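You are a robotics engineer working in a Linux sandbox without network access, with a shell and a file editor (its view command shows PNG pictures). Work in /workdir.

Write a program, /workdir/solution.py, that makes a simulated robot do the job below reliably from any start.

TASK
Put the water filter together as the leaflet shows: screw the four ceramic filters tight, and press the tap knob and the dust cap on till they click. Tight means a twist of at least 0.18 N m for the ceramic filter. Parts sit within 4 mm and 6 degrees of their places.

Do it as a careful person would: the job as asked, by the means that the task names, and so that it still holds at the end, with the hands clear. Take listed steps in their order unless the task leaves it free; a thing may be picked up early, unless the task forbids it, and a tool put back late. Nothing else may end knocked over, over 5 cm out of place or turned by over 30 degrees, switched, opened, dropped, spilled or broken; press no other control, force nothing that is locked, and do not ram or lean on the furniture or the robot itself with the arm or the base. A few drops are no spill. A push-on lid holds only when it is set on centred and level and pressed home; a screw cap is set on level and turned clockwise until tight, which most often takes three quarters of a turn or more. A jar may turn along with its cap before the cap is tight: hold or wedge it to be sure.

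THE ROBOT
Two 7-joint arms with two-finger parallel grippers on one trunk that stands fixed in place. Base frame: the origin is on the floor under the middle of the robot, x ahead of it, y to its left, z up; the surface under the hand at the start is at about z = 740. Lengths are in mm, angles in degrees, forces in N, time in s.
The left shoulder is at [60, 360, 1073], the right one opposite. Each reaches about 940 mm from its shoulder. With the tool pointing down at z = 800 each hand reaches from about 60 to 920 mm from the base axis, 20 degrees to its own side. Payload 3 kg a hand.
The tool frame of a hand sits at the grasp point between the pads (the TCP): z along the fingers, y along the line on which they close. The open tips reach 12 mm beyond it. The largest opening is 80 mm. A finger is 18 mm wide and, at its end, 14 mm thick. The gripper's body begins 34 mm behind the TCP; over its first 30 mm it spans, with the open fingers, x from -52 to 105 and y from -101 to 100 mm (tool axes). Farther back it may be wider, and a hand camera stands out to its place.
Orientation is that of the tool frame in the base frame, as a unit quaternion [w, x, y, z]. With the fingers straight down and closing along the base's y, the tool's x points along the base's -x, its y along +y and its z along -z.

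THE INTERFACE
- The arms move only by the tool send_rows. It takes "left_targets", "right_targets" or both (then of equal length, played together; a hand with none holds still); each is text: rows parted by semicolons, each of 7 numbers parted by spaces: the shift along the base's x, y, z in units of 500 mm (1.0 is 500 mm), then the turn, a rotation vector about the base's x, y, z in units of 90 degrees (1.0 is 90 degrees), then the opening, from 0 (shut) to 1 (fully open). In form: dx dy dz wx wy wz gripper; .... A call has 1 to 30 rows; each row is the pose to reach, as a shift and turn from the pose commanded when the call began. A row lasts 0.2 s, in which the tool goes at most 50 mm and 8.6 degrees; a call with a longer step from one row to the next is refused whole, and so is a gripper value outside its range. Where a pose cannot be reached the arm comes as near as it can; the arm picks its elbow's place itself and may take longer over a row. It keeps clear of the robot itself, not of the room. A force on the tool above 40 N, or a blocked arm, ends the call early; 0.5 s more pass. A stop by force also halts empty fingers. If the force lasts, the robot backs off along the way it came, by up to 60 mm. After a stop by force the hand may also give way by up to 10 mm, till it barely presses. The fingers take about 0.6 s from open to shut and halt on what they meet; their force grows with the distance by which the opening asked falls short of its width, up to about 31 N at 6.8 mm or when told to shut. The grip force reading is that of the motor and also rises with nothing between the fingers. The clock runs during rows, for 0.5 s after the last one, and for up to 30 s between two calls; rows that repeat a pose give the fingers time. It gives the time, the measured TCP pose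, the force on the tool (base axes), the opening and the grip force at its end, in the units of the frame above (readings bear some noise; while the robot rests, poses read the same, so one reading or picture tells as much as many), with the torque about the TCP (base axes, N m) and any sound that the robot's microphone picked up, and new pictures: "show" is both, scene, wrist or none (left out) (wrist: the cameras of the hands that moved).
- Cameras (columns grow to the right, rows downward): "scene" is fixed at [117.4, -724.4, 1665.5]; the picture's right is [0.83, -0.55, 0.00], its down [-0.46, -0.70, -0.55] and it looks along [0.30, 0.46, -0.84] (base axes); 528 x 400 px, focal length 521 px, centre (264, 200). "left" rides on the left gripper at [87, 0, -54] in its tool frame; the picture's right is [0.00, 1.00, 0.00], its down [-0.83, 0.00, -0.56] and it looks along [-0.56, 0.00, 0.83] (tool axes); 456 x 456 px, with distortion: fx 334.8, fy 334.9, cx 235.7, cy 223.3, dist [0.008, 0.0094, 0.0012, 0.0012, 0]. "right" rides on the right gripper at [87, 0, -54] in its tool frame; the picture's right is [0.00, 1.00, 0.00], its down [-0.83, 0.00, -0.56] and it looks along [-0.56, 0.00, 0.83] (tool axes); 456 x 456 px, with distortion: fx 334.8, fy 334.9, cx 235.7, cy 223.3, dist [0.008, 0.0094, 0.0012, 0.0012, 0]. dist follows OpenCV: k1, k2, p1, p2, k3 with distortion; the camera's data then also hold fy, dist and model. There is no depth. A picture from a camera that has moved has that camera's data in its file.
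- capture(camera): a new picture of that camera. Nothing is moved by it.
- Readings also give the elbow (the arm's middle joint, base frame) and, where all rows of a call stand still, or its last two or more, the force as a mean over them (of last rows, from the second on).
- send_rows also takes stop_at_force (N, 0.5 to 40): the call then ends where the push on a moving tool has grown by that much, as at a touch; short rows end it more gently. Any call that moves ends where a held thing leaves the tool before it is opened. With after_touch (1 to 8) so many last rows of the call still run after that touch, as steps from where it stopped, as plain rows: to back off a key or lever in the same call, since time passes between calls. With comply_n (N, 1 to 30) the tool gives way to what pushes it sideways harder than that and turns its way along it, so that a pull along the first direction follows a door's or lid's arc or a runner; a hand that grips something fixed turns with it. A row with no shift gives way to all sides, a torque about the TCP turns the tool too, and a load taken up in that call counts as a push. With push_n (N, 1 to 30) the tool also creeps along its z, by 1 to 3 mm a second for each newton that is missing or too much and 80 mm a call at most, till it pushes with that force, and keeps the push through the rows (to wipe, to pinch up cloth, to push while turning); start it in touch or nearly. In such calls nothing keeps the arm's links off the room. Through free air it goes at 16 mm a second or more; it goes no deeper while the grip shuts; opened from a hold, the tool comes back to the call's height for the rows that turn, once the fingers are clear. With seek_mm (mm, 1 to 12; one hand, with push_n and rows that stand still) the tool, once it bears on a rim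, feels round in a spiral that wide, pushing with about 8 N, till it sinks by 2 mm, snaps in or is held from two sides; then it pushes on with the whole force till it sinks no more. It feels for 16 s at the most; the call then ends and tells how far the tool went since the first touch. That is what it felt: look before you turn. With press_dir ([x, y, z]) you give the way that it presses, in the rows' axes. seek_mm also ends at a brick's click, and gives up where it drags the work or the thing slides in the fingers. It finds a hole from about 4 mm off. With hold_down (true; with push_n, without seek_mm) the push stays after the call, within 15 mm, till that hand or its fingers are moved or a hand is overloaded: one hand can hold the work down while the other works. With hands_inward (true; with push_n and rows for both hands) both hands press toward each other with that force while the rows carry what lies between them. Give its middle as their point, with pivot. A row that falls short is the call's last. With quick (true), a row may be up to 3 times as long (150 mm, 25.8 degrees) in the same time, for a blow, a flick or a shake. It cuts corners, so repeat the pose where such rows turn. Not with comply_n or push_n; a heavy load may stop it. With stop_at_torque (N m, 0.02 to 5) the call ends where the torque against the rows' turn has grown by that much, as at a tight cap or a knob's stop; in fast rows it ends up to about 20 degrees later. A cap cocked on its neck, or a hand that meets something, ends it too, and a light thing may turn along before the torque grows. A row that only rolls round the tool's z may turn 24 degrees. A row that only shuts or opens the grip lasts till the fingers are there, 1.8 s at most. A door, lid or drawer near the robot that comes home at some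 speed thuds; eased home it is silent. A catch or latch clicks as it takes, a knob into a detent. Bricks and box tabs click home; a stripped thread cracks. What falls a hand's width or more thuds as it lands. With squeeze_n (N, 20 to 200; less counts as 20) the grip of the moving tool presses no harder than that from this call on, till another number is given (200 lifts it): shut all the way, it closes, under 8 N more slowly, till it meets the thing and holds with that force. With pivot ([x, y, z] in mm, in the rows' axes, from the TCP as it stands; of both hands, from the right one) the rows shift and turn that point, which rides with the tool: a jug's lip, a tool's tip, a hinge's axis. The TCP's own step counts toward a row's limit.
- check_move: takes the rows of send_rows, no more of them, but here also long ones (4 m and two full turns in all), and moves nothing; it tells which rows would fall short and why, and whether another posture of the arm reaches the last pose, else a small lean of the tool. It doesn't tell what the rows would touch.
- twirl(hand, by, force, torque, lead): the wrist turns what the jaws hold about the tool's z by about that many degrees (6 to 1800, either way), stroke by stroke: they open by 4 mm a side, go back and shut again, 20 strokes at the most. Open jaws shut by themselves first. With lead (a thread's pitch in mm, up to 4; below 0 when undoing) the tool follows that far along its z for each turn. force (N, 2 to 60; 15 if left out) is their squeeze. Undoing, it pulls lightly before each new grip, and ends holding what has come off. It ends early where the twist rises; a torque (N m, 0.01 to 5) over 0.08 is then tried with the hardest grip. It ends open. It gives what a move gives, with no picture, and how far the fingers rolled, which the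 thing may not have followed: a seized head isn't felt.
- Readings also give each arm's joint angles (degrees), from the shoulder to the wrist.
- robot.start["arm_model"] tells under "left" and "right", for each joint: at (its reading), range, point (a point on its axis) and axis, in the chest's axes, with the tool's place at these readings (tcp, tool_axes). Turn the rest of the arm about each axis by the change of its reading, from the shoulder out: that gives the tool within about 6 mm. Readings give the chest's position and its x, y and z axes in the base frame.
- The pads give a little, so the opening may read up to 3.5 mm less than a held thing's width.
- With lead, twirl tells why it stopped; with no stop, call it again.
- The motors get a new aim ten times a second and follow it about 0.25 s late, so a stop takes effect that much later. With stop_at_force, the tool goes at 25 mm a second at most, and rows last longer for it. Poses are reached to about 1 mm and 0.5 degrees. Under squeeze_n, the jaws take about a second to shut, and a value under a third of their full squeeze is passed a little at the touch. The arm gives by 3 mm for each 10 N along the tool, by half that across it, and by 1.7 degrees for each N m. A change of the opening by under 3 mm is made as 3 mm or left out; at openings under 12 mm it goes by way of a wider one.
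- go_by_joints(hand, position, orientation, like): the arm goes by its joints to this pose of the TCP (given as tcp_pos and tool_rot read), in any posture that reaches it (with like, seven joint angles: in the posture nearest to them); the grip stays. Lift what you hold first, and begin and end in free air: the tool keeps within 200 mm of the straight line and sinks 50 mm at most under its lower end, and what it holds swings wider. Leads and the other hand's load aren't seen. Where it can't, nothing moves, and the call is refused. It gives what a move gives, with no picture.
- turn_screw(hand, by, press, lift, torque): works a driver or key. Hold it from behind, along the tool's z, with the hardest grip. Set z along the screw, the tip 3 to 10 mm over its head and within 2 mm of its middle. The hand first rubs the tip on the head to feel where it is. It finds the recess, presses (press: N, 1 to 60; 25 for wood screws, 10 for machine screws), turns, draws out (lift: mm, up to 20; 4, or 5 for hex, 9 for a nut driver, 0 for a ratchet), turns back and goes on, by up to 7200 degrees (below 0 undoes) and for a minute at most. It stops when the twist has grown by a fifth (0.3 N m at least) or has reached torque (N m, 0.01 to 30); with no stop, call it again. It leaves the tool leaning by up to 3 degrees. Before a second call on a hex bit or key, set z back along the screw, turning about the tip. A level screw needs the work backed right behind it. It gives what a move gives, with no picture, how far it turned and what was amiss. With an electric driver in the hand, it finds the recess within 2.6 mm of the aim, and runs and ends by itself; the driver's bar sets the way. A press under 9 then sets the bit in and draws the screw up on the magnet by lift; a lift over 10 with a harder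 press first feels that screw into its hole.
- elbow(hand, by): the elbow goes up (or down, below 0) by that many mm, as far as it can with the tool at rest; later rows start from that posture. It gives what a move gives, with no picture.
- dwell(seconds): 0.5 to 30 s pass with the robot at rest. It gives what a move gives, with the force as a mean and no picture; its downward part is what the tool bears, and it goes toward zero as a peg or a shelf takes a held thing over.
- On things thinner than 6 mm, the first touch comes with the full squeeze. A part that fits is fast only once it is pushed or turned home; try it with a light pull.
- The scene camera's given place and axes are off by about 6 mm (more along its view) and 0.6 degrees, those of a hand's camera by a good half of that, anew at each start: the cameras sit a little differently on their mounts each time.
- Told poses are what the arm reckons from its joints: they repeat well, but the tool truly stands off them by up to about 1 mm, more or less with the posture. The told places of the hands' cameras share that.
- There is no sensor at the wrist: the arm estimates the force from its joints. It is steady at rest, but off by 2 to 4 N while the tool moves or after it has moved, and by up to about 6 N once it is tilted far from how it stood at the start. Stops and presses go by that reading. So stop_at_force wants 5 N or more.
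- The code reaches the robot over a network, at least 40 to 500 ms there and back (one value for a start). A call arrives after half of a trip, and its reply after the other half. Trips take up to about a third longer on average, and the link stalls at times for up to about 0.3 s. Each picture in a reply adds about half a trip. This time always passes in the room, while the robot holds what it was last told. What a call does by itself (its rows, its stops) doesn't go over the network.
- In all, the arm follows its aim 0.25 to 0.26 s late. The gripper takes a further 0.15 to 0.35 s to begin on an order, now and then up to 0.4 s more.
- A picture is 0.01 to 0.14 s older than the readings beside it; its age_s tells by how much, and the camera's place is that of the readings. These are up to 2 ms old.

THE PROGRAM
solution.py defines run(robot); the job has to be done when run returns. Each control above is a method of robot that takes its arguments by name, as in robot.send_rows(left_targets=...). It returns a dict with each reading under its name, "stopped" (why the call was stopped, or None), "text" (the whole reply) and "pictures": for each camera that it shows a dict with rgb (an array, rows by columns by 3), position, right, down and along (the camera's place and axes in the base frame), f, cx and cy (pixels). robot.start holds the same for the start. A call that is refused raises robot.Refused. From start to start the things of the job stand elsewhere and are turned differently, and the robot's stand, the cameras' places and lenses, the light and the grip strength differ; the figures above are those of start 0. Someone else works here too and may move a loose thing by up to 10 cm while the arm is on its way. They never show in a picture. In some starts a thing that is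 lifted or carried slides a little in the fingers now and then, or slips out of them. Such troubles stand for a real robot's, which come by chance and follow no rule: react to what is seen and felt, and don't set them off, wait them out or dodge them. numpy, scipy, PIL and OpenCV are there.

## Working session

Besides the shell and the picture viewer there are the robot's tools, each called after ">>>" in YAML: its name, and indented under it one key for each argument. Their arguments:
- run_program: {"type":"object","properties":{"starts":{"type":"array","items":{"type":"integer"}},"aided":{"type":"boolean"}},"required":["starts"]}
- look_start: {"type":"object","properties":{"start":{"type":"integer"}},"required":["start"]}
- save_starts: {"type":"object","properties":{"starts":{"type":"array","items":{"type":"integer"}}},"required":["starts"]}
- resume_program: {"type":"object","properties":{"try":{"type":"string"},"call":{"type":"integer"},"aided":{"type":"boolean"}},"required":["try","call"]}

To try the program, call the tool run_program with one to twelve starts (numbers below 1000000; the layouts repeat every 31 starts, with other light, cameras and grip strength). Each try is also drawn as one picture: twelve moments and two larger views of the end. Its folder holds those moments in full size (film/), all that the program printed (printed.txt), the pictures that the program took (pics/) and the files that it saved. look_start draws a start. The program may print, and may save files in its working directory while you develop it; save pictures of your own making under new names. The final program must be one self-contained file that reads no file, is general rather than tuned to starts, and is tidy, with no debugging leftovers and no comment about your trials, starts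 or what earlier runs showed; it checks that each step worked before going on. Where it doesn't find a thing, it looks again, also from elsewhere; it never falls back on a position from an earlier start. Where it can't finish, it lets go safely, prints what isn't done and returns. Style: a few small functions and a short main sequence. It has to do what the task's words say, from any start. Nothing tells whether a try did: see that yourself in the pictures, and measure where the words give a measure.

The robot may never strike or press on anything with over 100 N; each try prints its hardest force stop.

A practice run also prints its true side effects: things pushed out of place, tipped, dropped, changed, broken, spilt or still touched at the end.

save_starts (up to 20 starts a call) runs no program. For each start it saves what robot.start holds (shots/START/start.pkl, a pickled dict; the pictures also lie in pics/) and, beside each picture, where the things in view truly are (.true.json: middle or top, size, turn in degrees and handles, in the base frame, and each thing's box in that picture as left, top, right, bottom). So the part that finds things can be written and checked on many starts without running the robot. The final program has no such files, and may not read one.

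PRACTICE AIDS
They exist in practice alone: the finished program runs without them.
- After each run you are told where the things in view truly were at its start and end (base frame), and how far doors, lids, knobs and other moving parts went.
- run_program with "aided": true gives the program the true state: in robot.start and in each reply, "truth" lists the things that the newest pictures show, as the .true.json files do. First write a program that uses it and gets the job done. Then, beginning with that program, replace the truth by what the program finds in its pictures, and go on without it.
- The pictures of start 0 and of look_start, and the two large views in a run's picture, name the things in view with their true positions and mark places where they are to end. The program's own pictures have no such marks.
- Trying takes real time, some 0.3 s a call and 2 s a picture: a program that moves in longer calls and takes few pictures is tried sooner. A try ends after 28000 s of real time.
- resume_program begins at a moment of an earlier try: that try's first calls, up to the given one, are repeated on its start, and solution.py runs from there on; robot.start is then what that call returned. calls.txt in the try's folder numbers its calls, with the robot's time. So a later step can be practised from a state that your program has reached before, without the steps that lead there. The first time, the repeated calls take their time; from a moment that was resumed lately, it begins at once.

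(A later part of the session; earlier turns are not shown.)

```bash
cd /workdir; cat tmp/mock1.txt | cut -c1-200 | tail -60; ls runs | tail -8; wc -l src/*.py
```

```text
only 12
The water filter is put together.
layout 0 284 calls 98 s
only 13
Trouble: no filter can be reached
Trouble: no filter can be reached
Trouble: no filter can be reached
Trouble: no filter can be reached
Trouble: no filter can be reached
Trouble: no filter can be reached
Trouble: no filter can be reached
Trouble: no filter can be reached
Not done: too much trouble with one step; not mounted: filter, clear, lid
layout 4 357 calls 139 s
022_start69
023_start66
024_start69
025_start40
025_start64
025_start66
026_start67
026_start69
   67 src/a_head.py
  192 src/b_parts.py
  259 src/c_vision.py
   79 src/d_arm.py
  204 src/e_scene.py
  191 src/f_hand.py
   56 src/g_survey.py
  139 src/h_moves.py
  333 src/i_steps.py
 1520 total
```

```bash
cd /workdir; for r in runs/026_*; do echo == $r; cut -c1-220 $r/log.txt | tail -70; done
```

```text
== runs/026_start67
  31 base plate 0.56 [-0.1 -0.1  0.1 -0.  -0.   0.4]
v22  31 grasp clear 0.63 [ 0.1 -0.1  0.1  0.1  0.  -0. ] opening 3.0
  31      truth-est [-0.1 -0.7 -0.9] tilt 0 0
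  32 base plate 0.53 [ 0.   0.1  0.1 -0.  -0.   0. ]
  32 down [-0.5 -0.3 -0.1  0.   0.1 -0.1] 1.1
v23v24  33 inspect clear 0.46 [-0.7 -0.3  0.  -0.1 -0.  -0. ]
v25v26  33 truth [('lter tank', 472, 20, 819, -90, 0), ('ter plate', 490, 20, 902, 180, 0), ('pper tank', 489, 20, 942, 119, 0)]
  33 == ('lid', 'clear', (0, 0, 91)) wall 105 call 86
  35 plan lid [342. 311. 762.] 6.53 6.27 left 12.0 [  3.  -9.   8. 165.   1.  36.  -4.]
v27v28  36 base clear 0.61 [-0.4 -0.4 -0.  -0.  -0.  -0. ]
v29  37 look lid 0.74 0.74 [ 0.1 -0.2  0.   0.  -0.   0. ]
v30  38 look lid 0.56 0.52 [-0.2  0.1  0.7  0.  -0.  -0. ]
  38 gripped 52.1 54 [0.5 0.  0.6]
v31  39 grasp lid 0.59 [-0.   0.1  0.2 -0.1  0.1 -0. ] opening 52.1
  39      truth-est [-0.6 -0.8  0. ] tilt 0 0
  39 put 0.53 True [490.  20. 984.] [ 29.   8.  11. 108.  -2.  75.  -3.]
v32  41 grasp lid 0.57 [ 0.  -0.   0.  -0.2  0.1 -0. ] opening 52.1
  41      truth-est [ 0.1 -0.7 -0.7] tilt 0 0
v33  41 grasp lid 0.55 [ 0.1 -0.  -0.1 -0.1  0.2 -0. ] opening 52.1
  41      truth-est [-0.7 -0.8 -0.2] tilt 0 0
  41 down [-0.3  0.2 -0.3 -0.1 -0.2  0.2] 2.1
v34v35  43 inspect lid 0.72 [ 1.   1.3 -0.  -0.   0.   0. ]
  43 == ('cup', 'lid', (0, 0, 13)) wall 142 call 114
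  44 plan cup [321.   2. 763.] 2.68 2.4 left 0.0 [ 50.   5.   3. 148.  -1.  26.  36.]
v36  45 look cup 0.79 0.79 [-0.6  0.3  0.3  0.   0.   0. ]
v37  45 look cup 0.68 0.63 [ 0.1  0.2  0.   0.  -0.   0. ]
  45 gripped 53.2 54 [-0.1  0.   0.4]
v38  46 grasp cup 0.45 [-0.   0.2 -0.7 -0.3 -0.1  0. ] opening 53.2
  46      truth-est [-0.3 -0.   0. ] tilt 0 0
  46 put 0.46 True [490.  20. 997.] [ 33.   0.   5. 118.   0.  61.   4.]
v39  47 grasp cup 0.55 [ 0.  -0.1  0.1 -0.1  0.  -0. ] opening 53.2
  47      truth-est [-0.8 -0.7 -0.6] tilt 0 0
  48 base lid 0.67 [ 1.1  1.5 -0.1 -0.  -0.  -0. ]
v40  48 grasp cup 0.62 [ 0.   0.   0.  -0.1  0.1 -0. ] opening 53.2
  48      truth-est [-0.3 -0.4 -0.2] tilt 0 0
  48 base lid 0.55 [ 0.1 -0.4 -0.5 -0.  -0.  -0. ]
  48 down [ 0.1  0.4  0.5 -0.1  0.1 -0.2] 4.5
v41v42  49 inspect cup 0.74 [ 0.3  0.7  0.4 -0.1 -0.2 -0.2]
  49 == ('plug', 'cup', (0, 0, 4)) wall 171 call 138
  50 plan plug [270. 570. 758.] 5.79 4.73 left 24.0 [-17.   2. -26. 151.  -1.  51.  -3.]
v43  51 look plug 0.78 0.78 [ 0.1 -0.5 -0.2 -0.  -0.   0. ]
v44  51 look plug 0.72 0.68 [ 0.1 -0.1  0.8  0.   0.   0.1]
  51   call 146 send_rows {} | stopped in row 2 (left hand): the held thing left the tool; the commanded pose is now the measu [] [-0.1, 0.8, 1.8] [273.1 571.6 777.1]
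  51 gripped 22.4 33 [-0.  -0.  -0.1]
v45  51 grasp plug 0.62 [-0.2  0.4  0.2 -0.1 -0.  -0. ] opening 22.4
  51      truth-est [-0.1 -1.  -1.5] tilt 1 1
  52 put 1.38 True [ 491.   21. 1001.] [ 36.   2.  10. 114. -26.  71. -69.]
v46  53 grasp plug 0.5 [-0.1  0.2  0.3 -0.   0.  -0. ] opening 22.4
  53      truth-est [-1.1 -1.2 -1. ] tilt 1 0
  54 base cup 0.78 [ 0.3  0.9  0.5 -0.   0.   0. ]
v47  54 grasp plug 0.66 [-0.   0.1  0.1 -0.1  0.   0. ] opening 22.4
  54      truth-est [-0.9 -0.9 -1. ] tilt 0 0
  54 base cup 0.82 [ 0.1  0.   0.2 -0.   0.   0. ]
  54 down [-0.7  0.   1.8 -0.3 -0.1  0.2] 7.3
v48v49  55 inspect plug 0.67 [-1.1  0.2 -0.  -0.  -0.   0. ]
  55 == ('cap', 'cup', (0, 0, 27)) wall 200 call 164
  56 plan cap [ 486. -320.  759.] 1.85 1.27 right 0.0 [  7.   5.  -2. 152.   1.  22.  -7.]
v50  57 look cap 0.78 0.84 [-0.4 -0.  -2.4  0.   0.6  0. ]
v51  58 look cap 0.68 0.63 [-0.5 -0.3  1.  -0.2  0.2 -0. ]
  58 gripped 52.4 54 [-0.2 -0.   0.5]
v52  58 grasp cap 0.79 [-0.1 -0.   0.2 -0.1  0.   0. ] opening 52.4
  58 put 0.44 True [ 492.   22. 1024.] [ 33.   4.   9. 111.  -1.  64. -15.]
v53  59 grasp cap 0.83 [-0. -0.  0. -0.  0. -0.] opening 52.4
  59 base cup 0.62 [-0.7 -2.4 -0.9  0.  -0.  -0. ]
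v54  59 grasp cap 0.85 [-0. -0.  0. -0.  0. -0.] opening 52.4
  59 base cup 0.75 [ 0.3  0.4 -0.8 -0.  -0.  -0. ]
  59 down [ 0.2  0.4  1.1 -0.1  0.1  0. ] 4.2
  59   call 186 send_rows {'stop_at_force': 26} | stopped in row 16 (right hand): the force on the tool changed by as much as was asked; the comm ['heard: snap'] [1.0, -0.3, 2.5] [ 491.1   20.5 1037.6]
v55v56  59 truth [('lter tank', 473, 20, 819, -90, 0), ('ter plate', 490, 20, 902, 180, 0), ('pper tank', 490, 20, 942, 119, 0), ('ilter lid', 490, 21, 997, -120, 0), ('iller cup', 490, 22, 1010, -10, 0), ('felt plug', 4
  60 end 195
== runs/026_start69
  18      truth-est [ 0.4 -0.5  0.3] tilt 0 0
  19 base plate 0.57 [-0.2  0.3  0.   0.  -0.   0.1]
v13  20 grasp clear 0.52 [-0.1 -0.3  0.1  0.1  0.   0.1] opening 3.0
  20      truth-est [ 0.5 -1.1 -0.3] tilt 0 0
  21 base plate 0.47 [-0.5  0.2  1.2 -0.   0.   0. ]
  21 down [ 0.1  0.3 -0.5 -0.  -0.1  0.3] 0.3
v14v15  22 inspect clear 0.49 [ 0.8  0.3 -0.8  0.1 -0.1  0.3]
v16v17  22 truth [('lter tank', 572, 20, 819, -90, 0), ('ter plate', 591, 20, 902, -90, 0), ('pper tank', 590, 21, 942, -144, 0)]
  22 == ('lid', 'clear', (0, 0, 91)) wall 71 call 54
  23 plan lid [442. 310. 763.] 2.31 2.1 left 0.0 [  5.  -2.   3. 159.   0.  23. -29.]
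v18v19  25 base clear 0.6 [ 0.6 -0.2 -0.6  0.   0.  -0. ]
v20  26 look lid 0.69 0.75 [ 0.4  0.6 -0.4 -0.   0.2 -0. ]
v21  27 look lid 0.63 0.56 [-0.   0.1  0.2  0.  -0.1 -0. ]
  27 gripped 53.5 54 [ 0.1 -0.   0.2]
v22  27 grasp lid 0.45 [ 0.2  0.1 -0.4  0.   0.3  0. ] opening 53.5
  27      truth-est [ 0.3 -1.1  0.3] tilt 0 0
  27 put 0.46 True [590.  21. 984.] [ 30.  15.   3. 102.  -1.  63. -33.]
v23  29 grasp lid 0.5 [ 0.  -0.1 -0.   0.2  0.  -0. ] opening 53.5
  29      truth-est [-0.5 -0.4 -0.1] tilt 0 0
v24  29 grasp lid 0.45 [ 0.1  0.  -0.  -0.1  0.1  0. ] opening 53.5
  29      truth-est [-0.7 -0.8 -0.1] tilt 0 0
  29 down [ 0.1  0.1 -0.1  0.  -0.   0.2] 2.1
v25v26  30 inspect lid 0.69 [-0.2 -0.3 -0.3 -0.   0.   0. ]
  30 == ('cup', 'lid', (0, 0, 13)) wall 104 call 83
  31 plan cup [483. 181. 763.] 1.07 0.9 left 0.0 [ 28.   7.  -5. 145.   1.  27. -30.]
v27  32 look cup 0.85 0.85 [ 0.6  0.5 -0.   0.   0.   0. ]
v28  32 look cup 0.73 0.64 [ 0.2 -0.1 -0.4 -0.  -0.   0. ]
  32 gripped 53.2 54 [-0.2  0.  -0.1]
v29  32 grasp cup 0.51 [-0.  -0.  -0.   0.1 -0.  -0. ] opening 53.2
  32      truth-est [-0.3 -0.   0.8] tilt 0 0
  32 put 0.37 True [590.  21. 997.] [ 29.  14.   3. 100.  -1.  66. -34.]
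v30  33 grasp cup 0.66 [ 0.1 -0.   0.1  0.2  0.2  0. ] opening 53.2
  33      truth-est [-0.8 -0.3  0.2] tilt 0 0
  34 base lid 0.64 [-0.4 -0.3 -0.2  0.   0.  -0. ]
v31  34 grasp cup 0.66 [ 0.  -0.  -0.   0.1  0.1  0. ] opening 53.2
  34      truth-est [-1.1 -0.5  0.5] tilt 0 0
  34 base lid 0.73 [ 0.2 -0.1 -0.2  0.  -0.  -0. ]
  34 down [ 0.3  0.1 -0.3 -0.   0.   0. ] -1.4
v32v33  34 inspect cup 0.82 [-0.1  0.2  0.2  0.   0.  -0. ]
  34 == ('plug', 'cup', (0, 0, 4)) wall 127 call 107
  35 plan plug [544. 516. 759.] 1.2 1.01 left 0.0 [ -8.  12.  -8. 138.  -2.  27. -38.]
v34  36 look plug 0.78 0.78 [ 0.9 -0.4 -1.4 -3.3  1.4  0. ]
v35  36 look plug 0.75 0.72 [-0.2 -0.   0.3 -0.   0.  -0. ]
  36 gripped 22.0 33 [0.4 0.  0.4]
v36  36 grasp plug 0.71 [-0.2 -0.   0.8  0.  -0.1  0. ] opening 22.5
  36      truth-est [-0.1 -0.3  0.2] tilt 0 0
  36 put 0.47 True [ 590.   21. 1000.] [ 29.  14.   4.  98.  -1.  69. -49.]
v37  37 grasp plug 0.77 [-0.1 -0.   0.2  0.  -0.  -0. ] opening 22.5
  37      truth-est [-0.8  0.2  0.4] tilt 0 0
  38 base cup 0.88 [-0.1  0.2  0.4  0.   0.  -0. ]
v38  38 grasp plug 0.86 [-0.1 -0.1  0.   0.1 -0.  -0. ] opening 22.5
  38      truth-est [-0.4  0.1 -0.1] tilt 0 0
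  38 base cup 0.93 [ 0.   0.1  0.2  0.   0.  -0. ]
  38 down [ 0.8  0.3 -0.5 -0.1 -0.1  0. ] 2.4
v39v40  39 inspect plug 0.73 [ 0.3  0.8 -0.  -0.  -0.  -0. ]
  39 == ('cap', 'cup', (0, 0, 27)) wall 152 call 130
  41 plan cap [ 352. -349.  759.] 6.78 5.77 right 12.0 [ -9.  -6.  13. 164.   0.  34.  -6.]
v41  43 look cap 0.81 0.87 [ 0.5  0.2 -1.6  0.1 -0.2 -0. ]
v42  43 look cap 0.78 0.72 [-0.1 -0.   0.4 -0.1  0.2 -0. ]
  43 gripped 53.5 54 [-0.5  0.   0.2]
v43  43 grasp cap 0.73 [-0.1 -0.1  0.3 -0.   0.1 -0. ] opening 53.5
  43 put 0.95 True [ 590.   21. 1024.] [  33.   16.    7.   96.  -15.   65. -100.]
v44  45 grasp cap 0.75 [-0.1  0.   0.  -0.  -0.  -0. ] opening 53.5
  45 base cup 0.68 [-0.7 -1.3 -0.5  0.   0.  -0. ]
v45  45 grasp cap 0.74 [-0. -0.  0. -0.  0. -0.] opening 53.5
  45 base cup 0.78 [-0.2 -0.3  0.1 -0.  -0.   0. ]
  45 down [ 0.1  0.6  0.5  0.3 -0.1 -0.2] 2.1
  45   call 151 send_rows {'stop_at_force': 26} |  ['heard: snap'] [-5.6, -2.7, 24.4] [ 588.6   20.4 1037.7]
v46v47  45 truth [('lter tank', 573, 20, 819, -90, 0), ('ter plate', 591, 20, 902, -90, 0), ('pper tank', 590, 21, 942, -144, 0), ('ilter lid', 590, 20, 997, -119, 0), ('iller cup', 589, 19, 1010, -139, 0), ('felt plug',
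  46 end 163
```

```bash
cd /workdir; cat src/a_head.py src/b_parts.py src/d_arm.py
```

```text
"""Assembles the water filter in the order of its leaflet. Lengths are in mm, poses are 4x4 matrices."""
import collections
import contextlib
import itertools
import re
from functools import cached_property

import cv2
import numpy as np
from numpy.linalg import inv as inverse
from scipy import ndimage
from scipy.spatial.transform import Rotation

TABLE, MAT = 740.0, 749.0
X, Y, Z = np.eye(3)


class Trouble(Exception):
    """A step did not work out."""


class Refusal(Trouble):
    """The robot would not make a move."""


# ---------------------------------------------------------------- poses

def unit(v):
    return v / (np.linalg.norm(v, axis=-1, keepdims=True) + 1e-12)


def turn(axis, degrees):
    return Rotation.from_rotvec(np.multiply(axis, degrees), degrees=True).as_matrix()


def pose(position=(0, 0, 0), rotation=np.eye(3)):
    T = np.eye(4)
    T[:3, :3], T[:3, 3] = rotation, position
    return T


def carry(T, points):
    return np.asarray(points, float) @ T[:3, :3].T + T[:3, 3]


def moved(T, shift, degrees=(0, 0, 0)):
    """T shifted along the base's axes and turned about its own origin."""
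    return pose(T[:3, 3] + shift, turn(degrees, 1) @ T[:3, :3])


def difference(A, B):
    """The shift and the turn (a rotation vector in degrees) that lead from A to B."""
    return np.r_[B[:3, 3] - A[:3, 3], Rotation.from_matrix(B[:3, :3] @ A[:3, :3].T).as_rotvec(degrees=True)]


def angle(u, v):
    return np.degrees(np.arctan2(np.linalg.norm(np.cross(u, v)), np.dot(u, v)))


def aligning(u, v):
    """The shortest rotation that takes direction u to direction v."""
    return turn(unit(np.cross(u, v) + 1e-9 * X), angle(u, v))


def heading(v):
    return np.degrees(np.arctan2(v[1], v[0]))


# ---------------------------------------------------------------- the parts

# Middle and reach of each colour in log(red / green), log(blue / green) and brightness.
COLOURS = {"pale": (0.01, -0.07, 200, 0.13, 0.16, 155), "black": (-0.02, -0.03, 20, 0.17, 0.17, 50),
           "red": (0.9, -0.2, 80, 0.55, 0.4, 200), "blue": (-0.5, 0.35, 80, 0.42, 0.23, 200),
           "yellow": (0.12, -0.95, 80, 0.25, 0.5, 200), "brown": (0.15, -0.28, 70, 0.13, 0.17, 100),
           "tint": (-0.26, 0.05, 110, 0.19, 0.12, 200), "green": (-0.25, -0.18, 80, 0.16, 0.13, 200)}


class Shape:
    """Solids of revolution with parallel axes. A solid is (x, y, profile); a profile runs
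    anticlockwise through corners (radius, height, colour of the face that follows)."""

    def __init__(self, *solids, clear=False):
        self.solids, self.clear, self.fields, self.colours = solids, clear, [], []
        faces, rings = [], []
        for x, y, profile in solids:
            corners = np.array([corner[:2] for corner in profile], float)
            normals = unit(np.roll(corners, -1, 0) - corners)[:, ::-1] * [1, -1]
            for i, (r, h, colour) in enumerate(profile):
                r1, h1 = corners[(i + 1) % len(corners)]
                if r or r1:
                    faces.append([x, y, r, h, r1, h1, *normals[i]])
                    self.colours.append(list(COLOURS).index(colour) if colour else -1)
                if r:
                    rings.append([x, y, r, h, *normals[i], *normals[i - 1]])
            inside = np.zeros((400, 220), np.uint8)
            cv2.fillPoly(inside, [np.round(corners + [0, 120]).astype(np.int32)], 1)
            field = ndimage.distance_transform_edt(1 - inside) - ndimage.distance_transform_edt(inside) + inside
            self.fields.append((x, y, field))
        self.faces, self.rings = np.array(faces), np.array(rings)
        self.radius, self.height = self.rings[:, 2].max(), self.rings[:, 3].max()
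        self.skin, self.normals, face = self.on_faces(max(4, self.radius / 8))
        self.telling = list(set(self.colours) - {-1, 0}) or [0]
        self.colours = np.array(self.colours)[face]

    @staticmethod
    def around(rows, angles):
        """Points and normals for rows of (x, y, radius, height, normal's radial and axial part)."""
        x, y, r, h, radial, axial = rows.T
        c, s = np.cos(angles), np.sin(angles)
        return np.c_[x + r * c, y + r * s, h], np.c_[radial * c, radial * s, axial]

    @staticmethod
    def spread(counts):
        """For so many samples on each item: the item's index and the sample's place in 0..1."""
        index = np.repeat(np.arange(len(counts)), counts)
        return index, (np.arange(len(index)) - (np.cumsum(counts) - counts)[index] + 0.5) / counts[index]

    def along_faces(self, step):
        f = self.faces
        index, part = self.spread(np.maximum(np.linalg.norm(f[:, 4:6] - f[:, 2:4], axis=1) // step, 1).astype(int))
        f = f[index]
        return np.c_[f[:, :2], f[:, 2:4] + part[:, None] * (f[:, 4:6] - f[:, 2:4]), f[:, 6:]], index

    def on_faces(self, step):
        """Points all over the surface, with their normals and the faces that they lie on."""
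        rows, face = self.along_faces(step)
        index, part = self.spread(np.maximum(6.3 * rows[:, 2] // step, 3).astype(int))
        return *self.around(rows[index], 2 * np.pi * part), face[index]

    def outline(self, eye, step):
        """Points, tangents, normals and weights of the rims and of the silhouette as seen from eye."""
        index, part = self.spread(np.maximum(6.3 * self.rings[:, 2] // step, 8).astype(int))
        rims, after = self.around(self.rings[index, :6], 2 * np.pi * part)
        before = self.around(self.rings[index][:, [0, 1, 2, 3, 6, 7]], 2 * np.pi * part)[1]
        crease = (before * (eye - rims)).sum(1) * (after * (eye - rims)).sum(1) > 0
        rim_tangents = np.c_[-np.sin(2 * np.pi * part), np.cos(2 * np.pi * part), 0 * part]
        rows = self.along_faces(step)[0]
        rows = rows[rows[:, 4] > 0.05]
        away = eye[:2] - rows[:, :2]
        cosine = (rows[:, 2] - rows[:, 5] * (eye[2] - rows[:, 3]) / rows[:, 4]) / (np.linalg.norm(away, axis=1) + 1e-6)
        rows, away, cosine = (a[np.abs(cosine) < 1] for a in (rows, away, cosine))
        angles = (np.arctan2(away[:, 1], away[:, 0]) + np.outer([-1, 1], np.arccos(cosine))).ravel()
        sides, side_normals = self.around(np.tile(rows, (2, 1)), angles)
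        side_tangents = np.cross(side_normals, np.c_[-np.sin(angles), np.cos(angles), 0 * angles])
        return (np.r_[rims, sides], np.r_[rim_tangents, side_tangents], np.r_[unit(before + after), side_normals],
                np.r_[np.where(crease, 0.4 - 0.4 * (before * after).sum(1), 1), np.ones(len(sides))])

    def hides(self, points, eye):
        """Whether the shape lies between each point and the eye."""
        hidden = np.zeros(len(points), bool)
        rays = eye - points
        middle = [0, 0, self.height / 2] - points
        near = np.linalg.norm(np.cross(unit(rays), middle), axis=1) < 1.2 * np.hypot(self.radius, self.height / 2)
        if self.clear or not near.any():
            return hidden
        x, y, r0, h0, r1, h1 = self.faces[:, :6].T
        ox, oy, oh = points[near, :1] - x, points[near, 1:2] - y, points[near, 2:] - h0
        dx, dy, dh = rays[near, :1], rays[near, 1:2], rays[near, 2:] + 1e-9
        flat = h0 == h1
        rise, spread = np.where(flat, 1, h1 - h0), np.where(flat, r1 - r0, 1)
        r, dr = r0 + oh * (r1 - r0) / rise, dh * (r1 - r0) / rise
        a, b, c = dx * dx + dy * dy - dr * dr + 1e-9, ox * dx + oy * dy - r * dr, ox * ox + oy * oy - r * r
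        root = b * b - a * c
        t = np.where(flat, -oh / dh, (np.array([-1, 1])[:, None, None] * np.sqrt(np.abs(root)) - b) / a)
        part = np.where(flat, (np.hypot(ox + t * dx, oy + t * dy) - r0) / spread, (oh + t * dh) / rise)
        hidden[near] = ((flat | (root > 0)) & (part >= 0) & (part <= 1) & (t > 0) & (t < 1)).any((0, 2))
        return hidden

    def lowest(self, rotation):
        """The height of the lowest point when the shape is turned so about its origin."""
        return (self.rings[:, [0, 1, 3]] @ rotation[2] - self.rings[:, 2] * np.hypot(*rotation[2, :2])).min()

    def distance(self, points):
        found = np.inf
        for x, y, field in self.fields:
            row = np.clip(points[..., 2] + 120.5, 0, 399).astype(int)
            column = np.minimum(np.hypot(points[..., 0] - x, points[..., 1] - y) + 0.5, 219).astype(int)
            found = np.minimum(found, field[row, column])
        return found


def solid(colour, *corners, at=(0, 0)):
    """A solid of one colour; a corner that names a colour changes it from there on."""
    profile = []
    for r, h, *name in corners:
        colour = name[0] if name else colour
        profile.append((r, h, colour))
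    return *at, profile


def cartridge(colour, nub):
    return Shape(solid(colour, (0, 0), (19.9, 0), (19.9, 55), (15, 59), (9, 59, nub), (9, 79), (8, 80), (0, 80)))


STUDS = [(30, 30), (-30, 30), (-30, -30), (30, -30)]
TAP, SOCKETS = (98, 0), {"black": (0, -32), "beige": (0, 32)}
SOCKET = (21.3, 50), (26.3, 50), (26.3, 70), (22.3, 70)
SHAPES = {
    "tank": Shape(solid("blue", (0, 0), (75, 0), (75, 44, None), (75, 140), (71.7, 140), (71.7, 50, "pale"), (0, 50)),
                  solid("pale", (0, 56), (13, 56), (13, 84), (9.5, 84), (8, 60), (0, 60), at=TAP),
                  solid("black", *SOCKET, at=SOCKETS["black"]), solid("brown", *SOCKET, at=SOCKETS["beige"])),
    "knob": Shape(solid("pale", (0, 0), (6.3, 0), (7.2, 3), (7.2, 20, "red"), (12.8, 20), (12.8, 32), (11, 34), (0, 34))),
    "black": cartridge("black", "black"),
    "beige": cartridge("brown", "brown"),
    "plate": Shape(solid("blue", (0, 0), (71, 0), (71, 7), (79.2, 7), (79.2, 22.6), (76, 22.6), (76, 11), (6.9, 11),
                         (6.9, 41), (0, 41)),
                   *[solid("pale", (0, 11), (5, 11), (5, 31), (4, 32), (0, 32), at=stud) for stud in STUDS]),
    "washer": Shape(solid("red", (6.7, 0), (14.9, 0), (14.9, 8), (6.7, 8))),
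    "filter": Shape(solid("pale", (0, 16), (5.5, 16), (7.3, 0), (18.9, 0), (18.9, 11.5), (18.4, 56.5), (14, 62.5),
                          (12.8, 62.5), (12.8, 78.3), (11.1, 80), (0, 80))),
    "clear": Shape(solid("tint", (71.8, 0), (74.9, 0), (74.9, 98), (71.8, 98)), clear=True),
    "lid": Shape(solid("blue", (23.2, 0), (71, 0), (71, 7), (78, 7), (78, 11), (27, 11), (27, 27), (23.2, 27))),
    "cup": Shape(solid("pale", (0, 0), (20.3, 0), (21, 14), (27, 14), (27, 27), (19.3, 27), (17.4, 4), (0, 4))),
    "plug": Shape(solid("yellow", (0, 0), (14.5, 0), (16.5, 2), (16.5, 33), (14.5, 35), (0, 35))),
    "cap": Shape(solid("black", (0, 14), (18, 14), (18, 0), (27, 0), (27, 17), (24, 20), (0, 20))),
}


class Part:
    def __init__(self, kind, T, shape=None):
        self.kind, self.shape, self.T = kind, shape or SHAPES[kind], T

    @property
    def axis(self):
        return self.T[:3, 2]

    @property
    def middle(self):
        return carry(self.T, [0, 0, self.shape.height / 2])

    def hides(self, points, eye):
        back = inverse(self.T)
        return self.shape.hides(carry(back, points), carry(back, eye))

    def distance(self, points):
        return self.shape.distance(carry(inverse(self.T), points))


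def joined(parts):
    """The shape of upright parts taken together, in the frame of the first."""
    return Shape(*[(x + dx, y + dy, [(r, h + z, colour) for r, h, colour in profile])
                   for part in parts for x, y, z in carry(inverse(parts[0].T), [part.T[:3, 3]])
                   for dx, dy, profile in part.shape.solids], clear=parts[0].shape.clear)


class Block:
    """A box with the given half sizes about the origin of T, and a margin to be kept round it."""

    def __init__(self, T, half, margin=0):
        self.T, self.half, self.margin = T, np.array(half), margin

    def hides(self, points, eye):
        points, eye = carry(inverse(self.T), points), carry(inverse(self.T), eye)
        crossings = (np.array([-self.half, self.half])[:, None] - points) / (eye - points + 1e-9)
        return np.maximum(crossings.min(0).max(1), 0) < np.minimum(crossings.max(0).min(1), 1)

    def distance(self, points):
        beyond = np.abs(carry(inverse(self.T), points)) - self.half
        return np.linalg.norm(np.maximum(beyond, 0), axis=-1) + np.minimum(beyond.max(-1), 0) - self.margin

# ---------------------------------------------------------------- the arms

def spheres(radius, xs, ys, zs):
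    return [(x, y, z, radius) for x in xs for y in ys for z in zs]


DOWN = np.diag([-1.0, 1.0, -1.0])
FINGER = np.array(spheres(3, (-6, 0, 6), (3, 7, 11), (9, 3, -3, -8)) + [(0, 12, -15, 9), (0, 17, -23, 9), (0, 17, -30, 10)])
PALM = np.array(spheres(10, (-9, 9), np.linspace(-91, 91, 15), (-44,)) + spheres(22, (0,), np.linspace(-80, 80, 9), (-62, -85))
                + spheres(11, (-41,), (-7, 7), (-51, -62, -73)) + spheres(46, (0,), (0,), (-145, -185, -225))
                + [(90, 0, -61, 23), (65, 0, -73, 10), (45, 0, -83, 10), (0, -65, -122, 28), (0, 80, -112, 20)])


def hand_spheres(opening):
    finger = FINGER + [0, opening / 2, 0, 0]
    return np.r_[finger, finger * [1, -1, 1, 1], PALM]


def placed(poses, balls):
    """The spheres (x, y, z, radius), carried by each of the poses."""
    centres = balls[:, :3] @ poses[:, :3, :3].transpose(0, 2, 1) + poses[:, None, :3, 3]
    return np.dstack([centres, np.broadcast_to(balls[:, 3], centres.shape[:2])])


class Linkage:
    """Kinematics of one arm, for many postures (joint angles in degrees) at once."""
    REST, EASY = np.array([10, 5, 0, 115, 0, 60, -45]), np.array([90, 70, 60, 70, 90, 80, 200])

    def __init__(self, start, side):
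        model, chest = start["arm_model"][side], pose(start["chest position"], np.transpose(start["chest axes"]))
        self.zero, (self.low, self.high) = np.array(model["at"]), np.transpose(model["range"])
        self.points, self.axes = carry(chest, model["point"]), unit(model["axis"] @ chest[:3, :3].T)
        self.tool = chest @ pose(model["tcp"], Rotation.from_matrix(np.transpose(model["tool_axes"])).as_matrix())

    def forward(self, q):
        T, points, axes = np.tile(np.eye(4), (len(q), 1, 1)), [], []
        for point, axis, change in zip(self.points, self.axes, (q - self.zero).T):
            points.append(T[:, :3, :3] @ point + T[:, :3, 3])
            axes.append(T[:, :3, :3] @ axis)
            T[:, :3, :3] = T[:, :3, :3] @ turn(np.outer(change, axis), 1)
            T[:, :3, 3] = points[-1] - T[:, :3, :3] @ point
        return T @ self.tool, np.stack(points, 1), np.stack(axes, 1)

    def overrun(self, q):
        """How far, in tens of degrees, each joint is into the last stretch before a limit."""
        return (np.maximum(q - self.high + 25, 0) + np.minimum(q - self.low - 25, 0)) / 10

    def strain(self, q):
        straight, flipped = np.maximum(60 - q[:, 3], 0) / 15, np.maximum(np.abs(q[:, 4]) - 80, 0) / 15
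        return (((q - self.REST) / self.EASY) ** 2 + self.overrun(q) ** 2).sum(1) + straight ** 2 + flipped ** 2

    def solve(self, goals, q, relax=0, steps=14):
        """Postures near q that reach the goals, and whether they do. The first steps also relax the posture."""
        for step in range(relax + steps):
            T, points, axes = self.forward(q)
            spin = Rotation.from_matrix(goals[:, :3, :3] @ T[:, :3, :3].transpose(0, 2, 1)).as_rotvec()
            error = np.c_[(goals[:, :3, 3] - T[:, :3, 3]) / 300, spin][:, :, None]
            J = np.dstack([np.cross(axes, T[:, None, :3, 3] - points) / 300, axes]).transpose(0, 2, 1)
            pull = -0.04 * (step < relax) * (100 * (q - self.REST) / self.EASY ** 2 + 2 * self.overrun(q))[:, :, None]
            share = J.transpose(0, 2, 1) / (1 + self.overrun(q) ** 4)[:, :, None]
            change = (pull + share @ np.linalg.solve(J @ share + 5e-4 * np.eye(6), error - J @ pull))[:, :, 0]
            change *= np.minimum(1, 0.5 / (np.abs(change).max(1, keepdims=True) + 1e-9))
            q = np.clip(q + np.degrees(change), self.low + 6, self.high - 6)
        return q, np.linalg.norm(error[:, :, 0], axis=1) < 3e-3

    def postures(self, goals):
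        """For each goal, several postures that reach it, and their strain (infinite where none does)."""
        seeds = np.array([[15, 15, j3, 115, j5, 50, j7] for j3, j5 in ((0, 0), (20, -80), (-20, 80)) for j7 in (-130, 40)])
        q, reached = self.solve(np.repeat(goals, len(seeds), 0), np.tile(seeds, (len(goals), 1)), relax=24, steps=8)
        return q.reshape(len(goals), -1, 7), np.where(reached, self.strain(q), np.inf).reshape(len(goals), -1)

    def spheres(self, q):
        """Spheres that cover the forearm and the wrist."""
        _, points, axes = self.forward(q)
        elbow, wrist, across = points[:, 3], points[:, 4], axes[:, 5]
        centres = [elbow + (wrist - elbow) * part for part in (0, 0.25, 0.5, 0.75)]
        centres += [wrist + across * 70, wrist - across * 25, wrist + across * 60 + (elbow - wrist) * 0.25]
        return np.dstack([np.stack(centres, 1), np.tile([80, 75, 65, 55, 58, 58, 55], (len(q), 1))])
```

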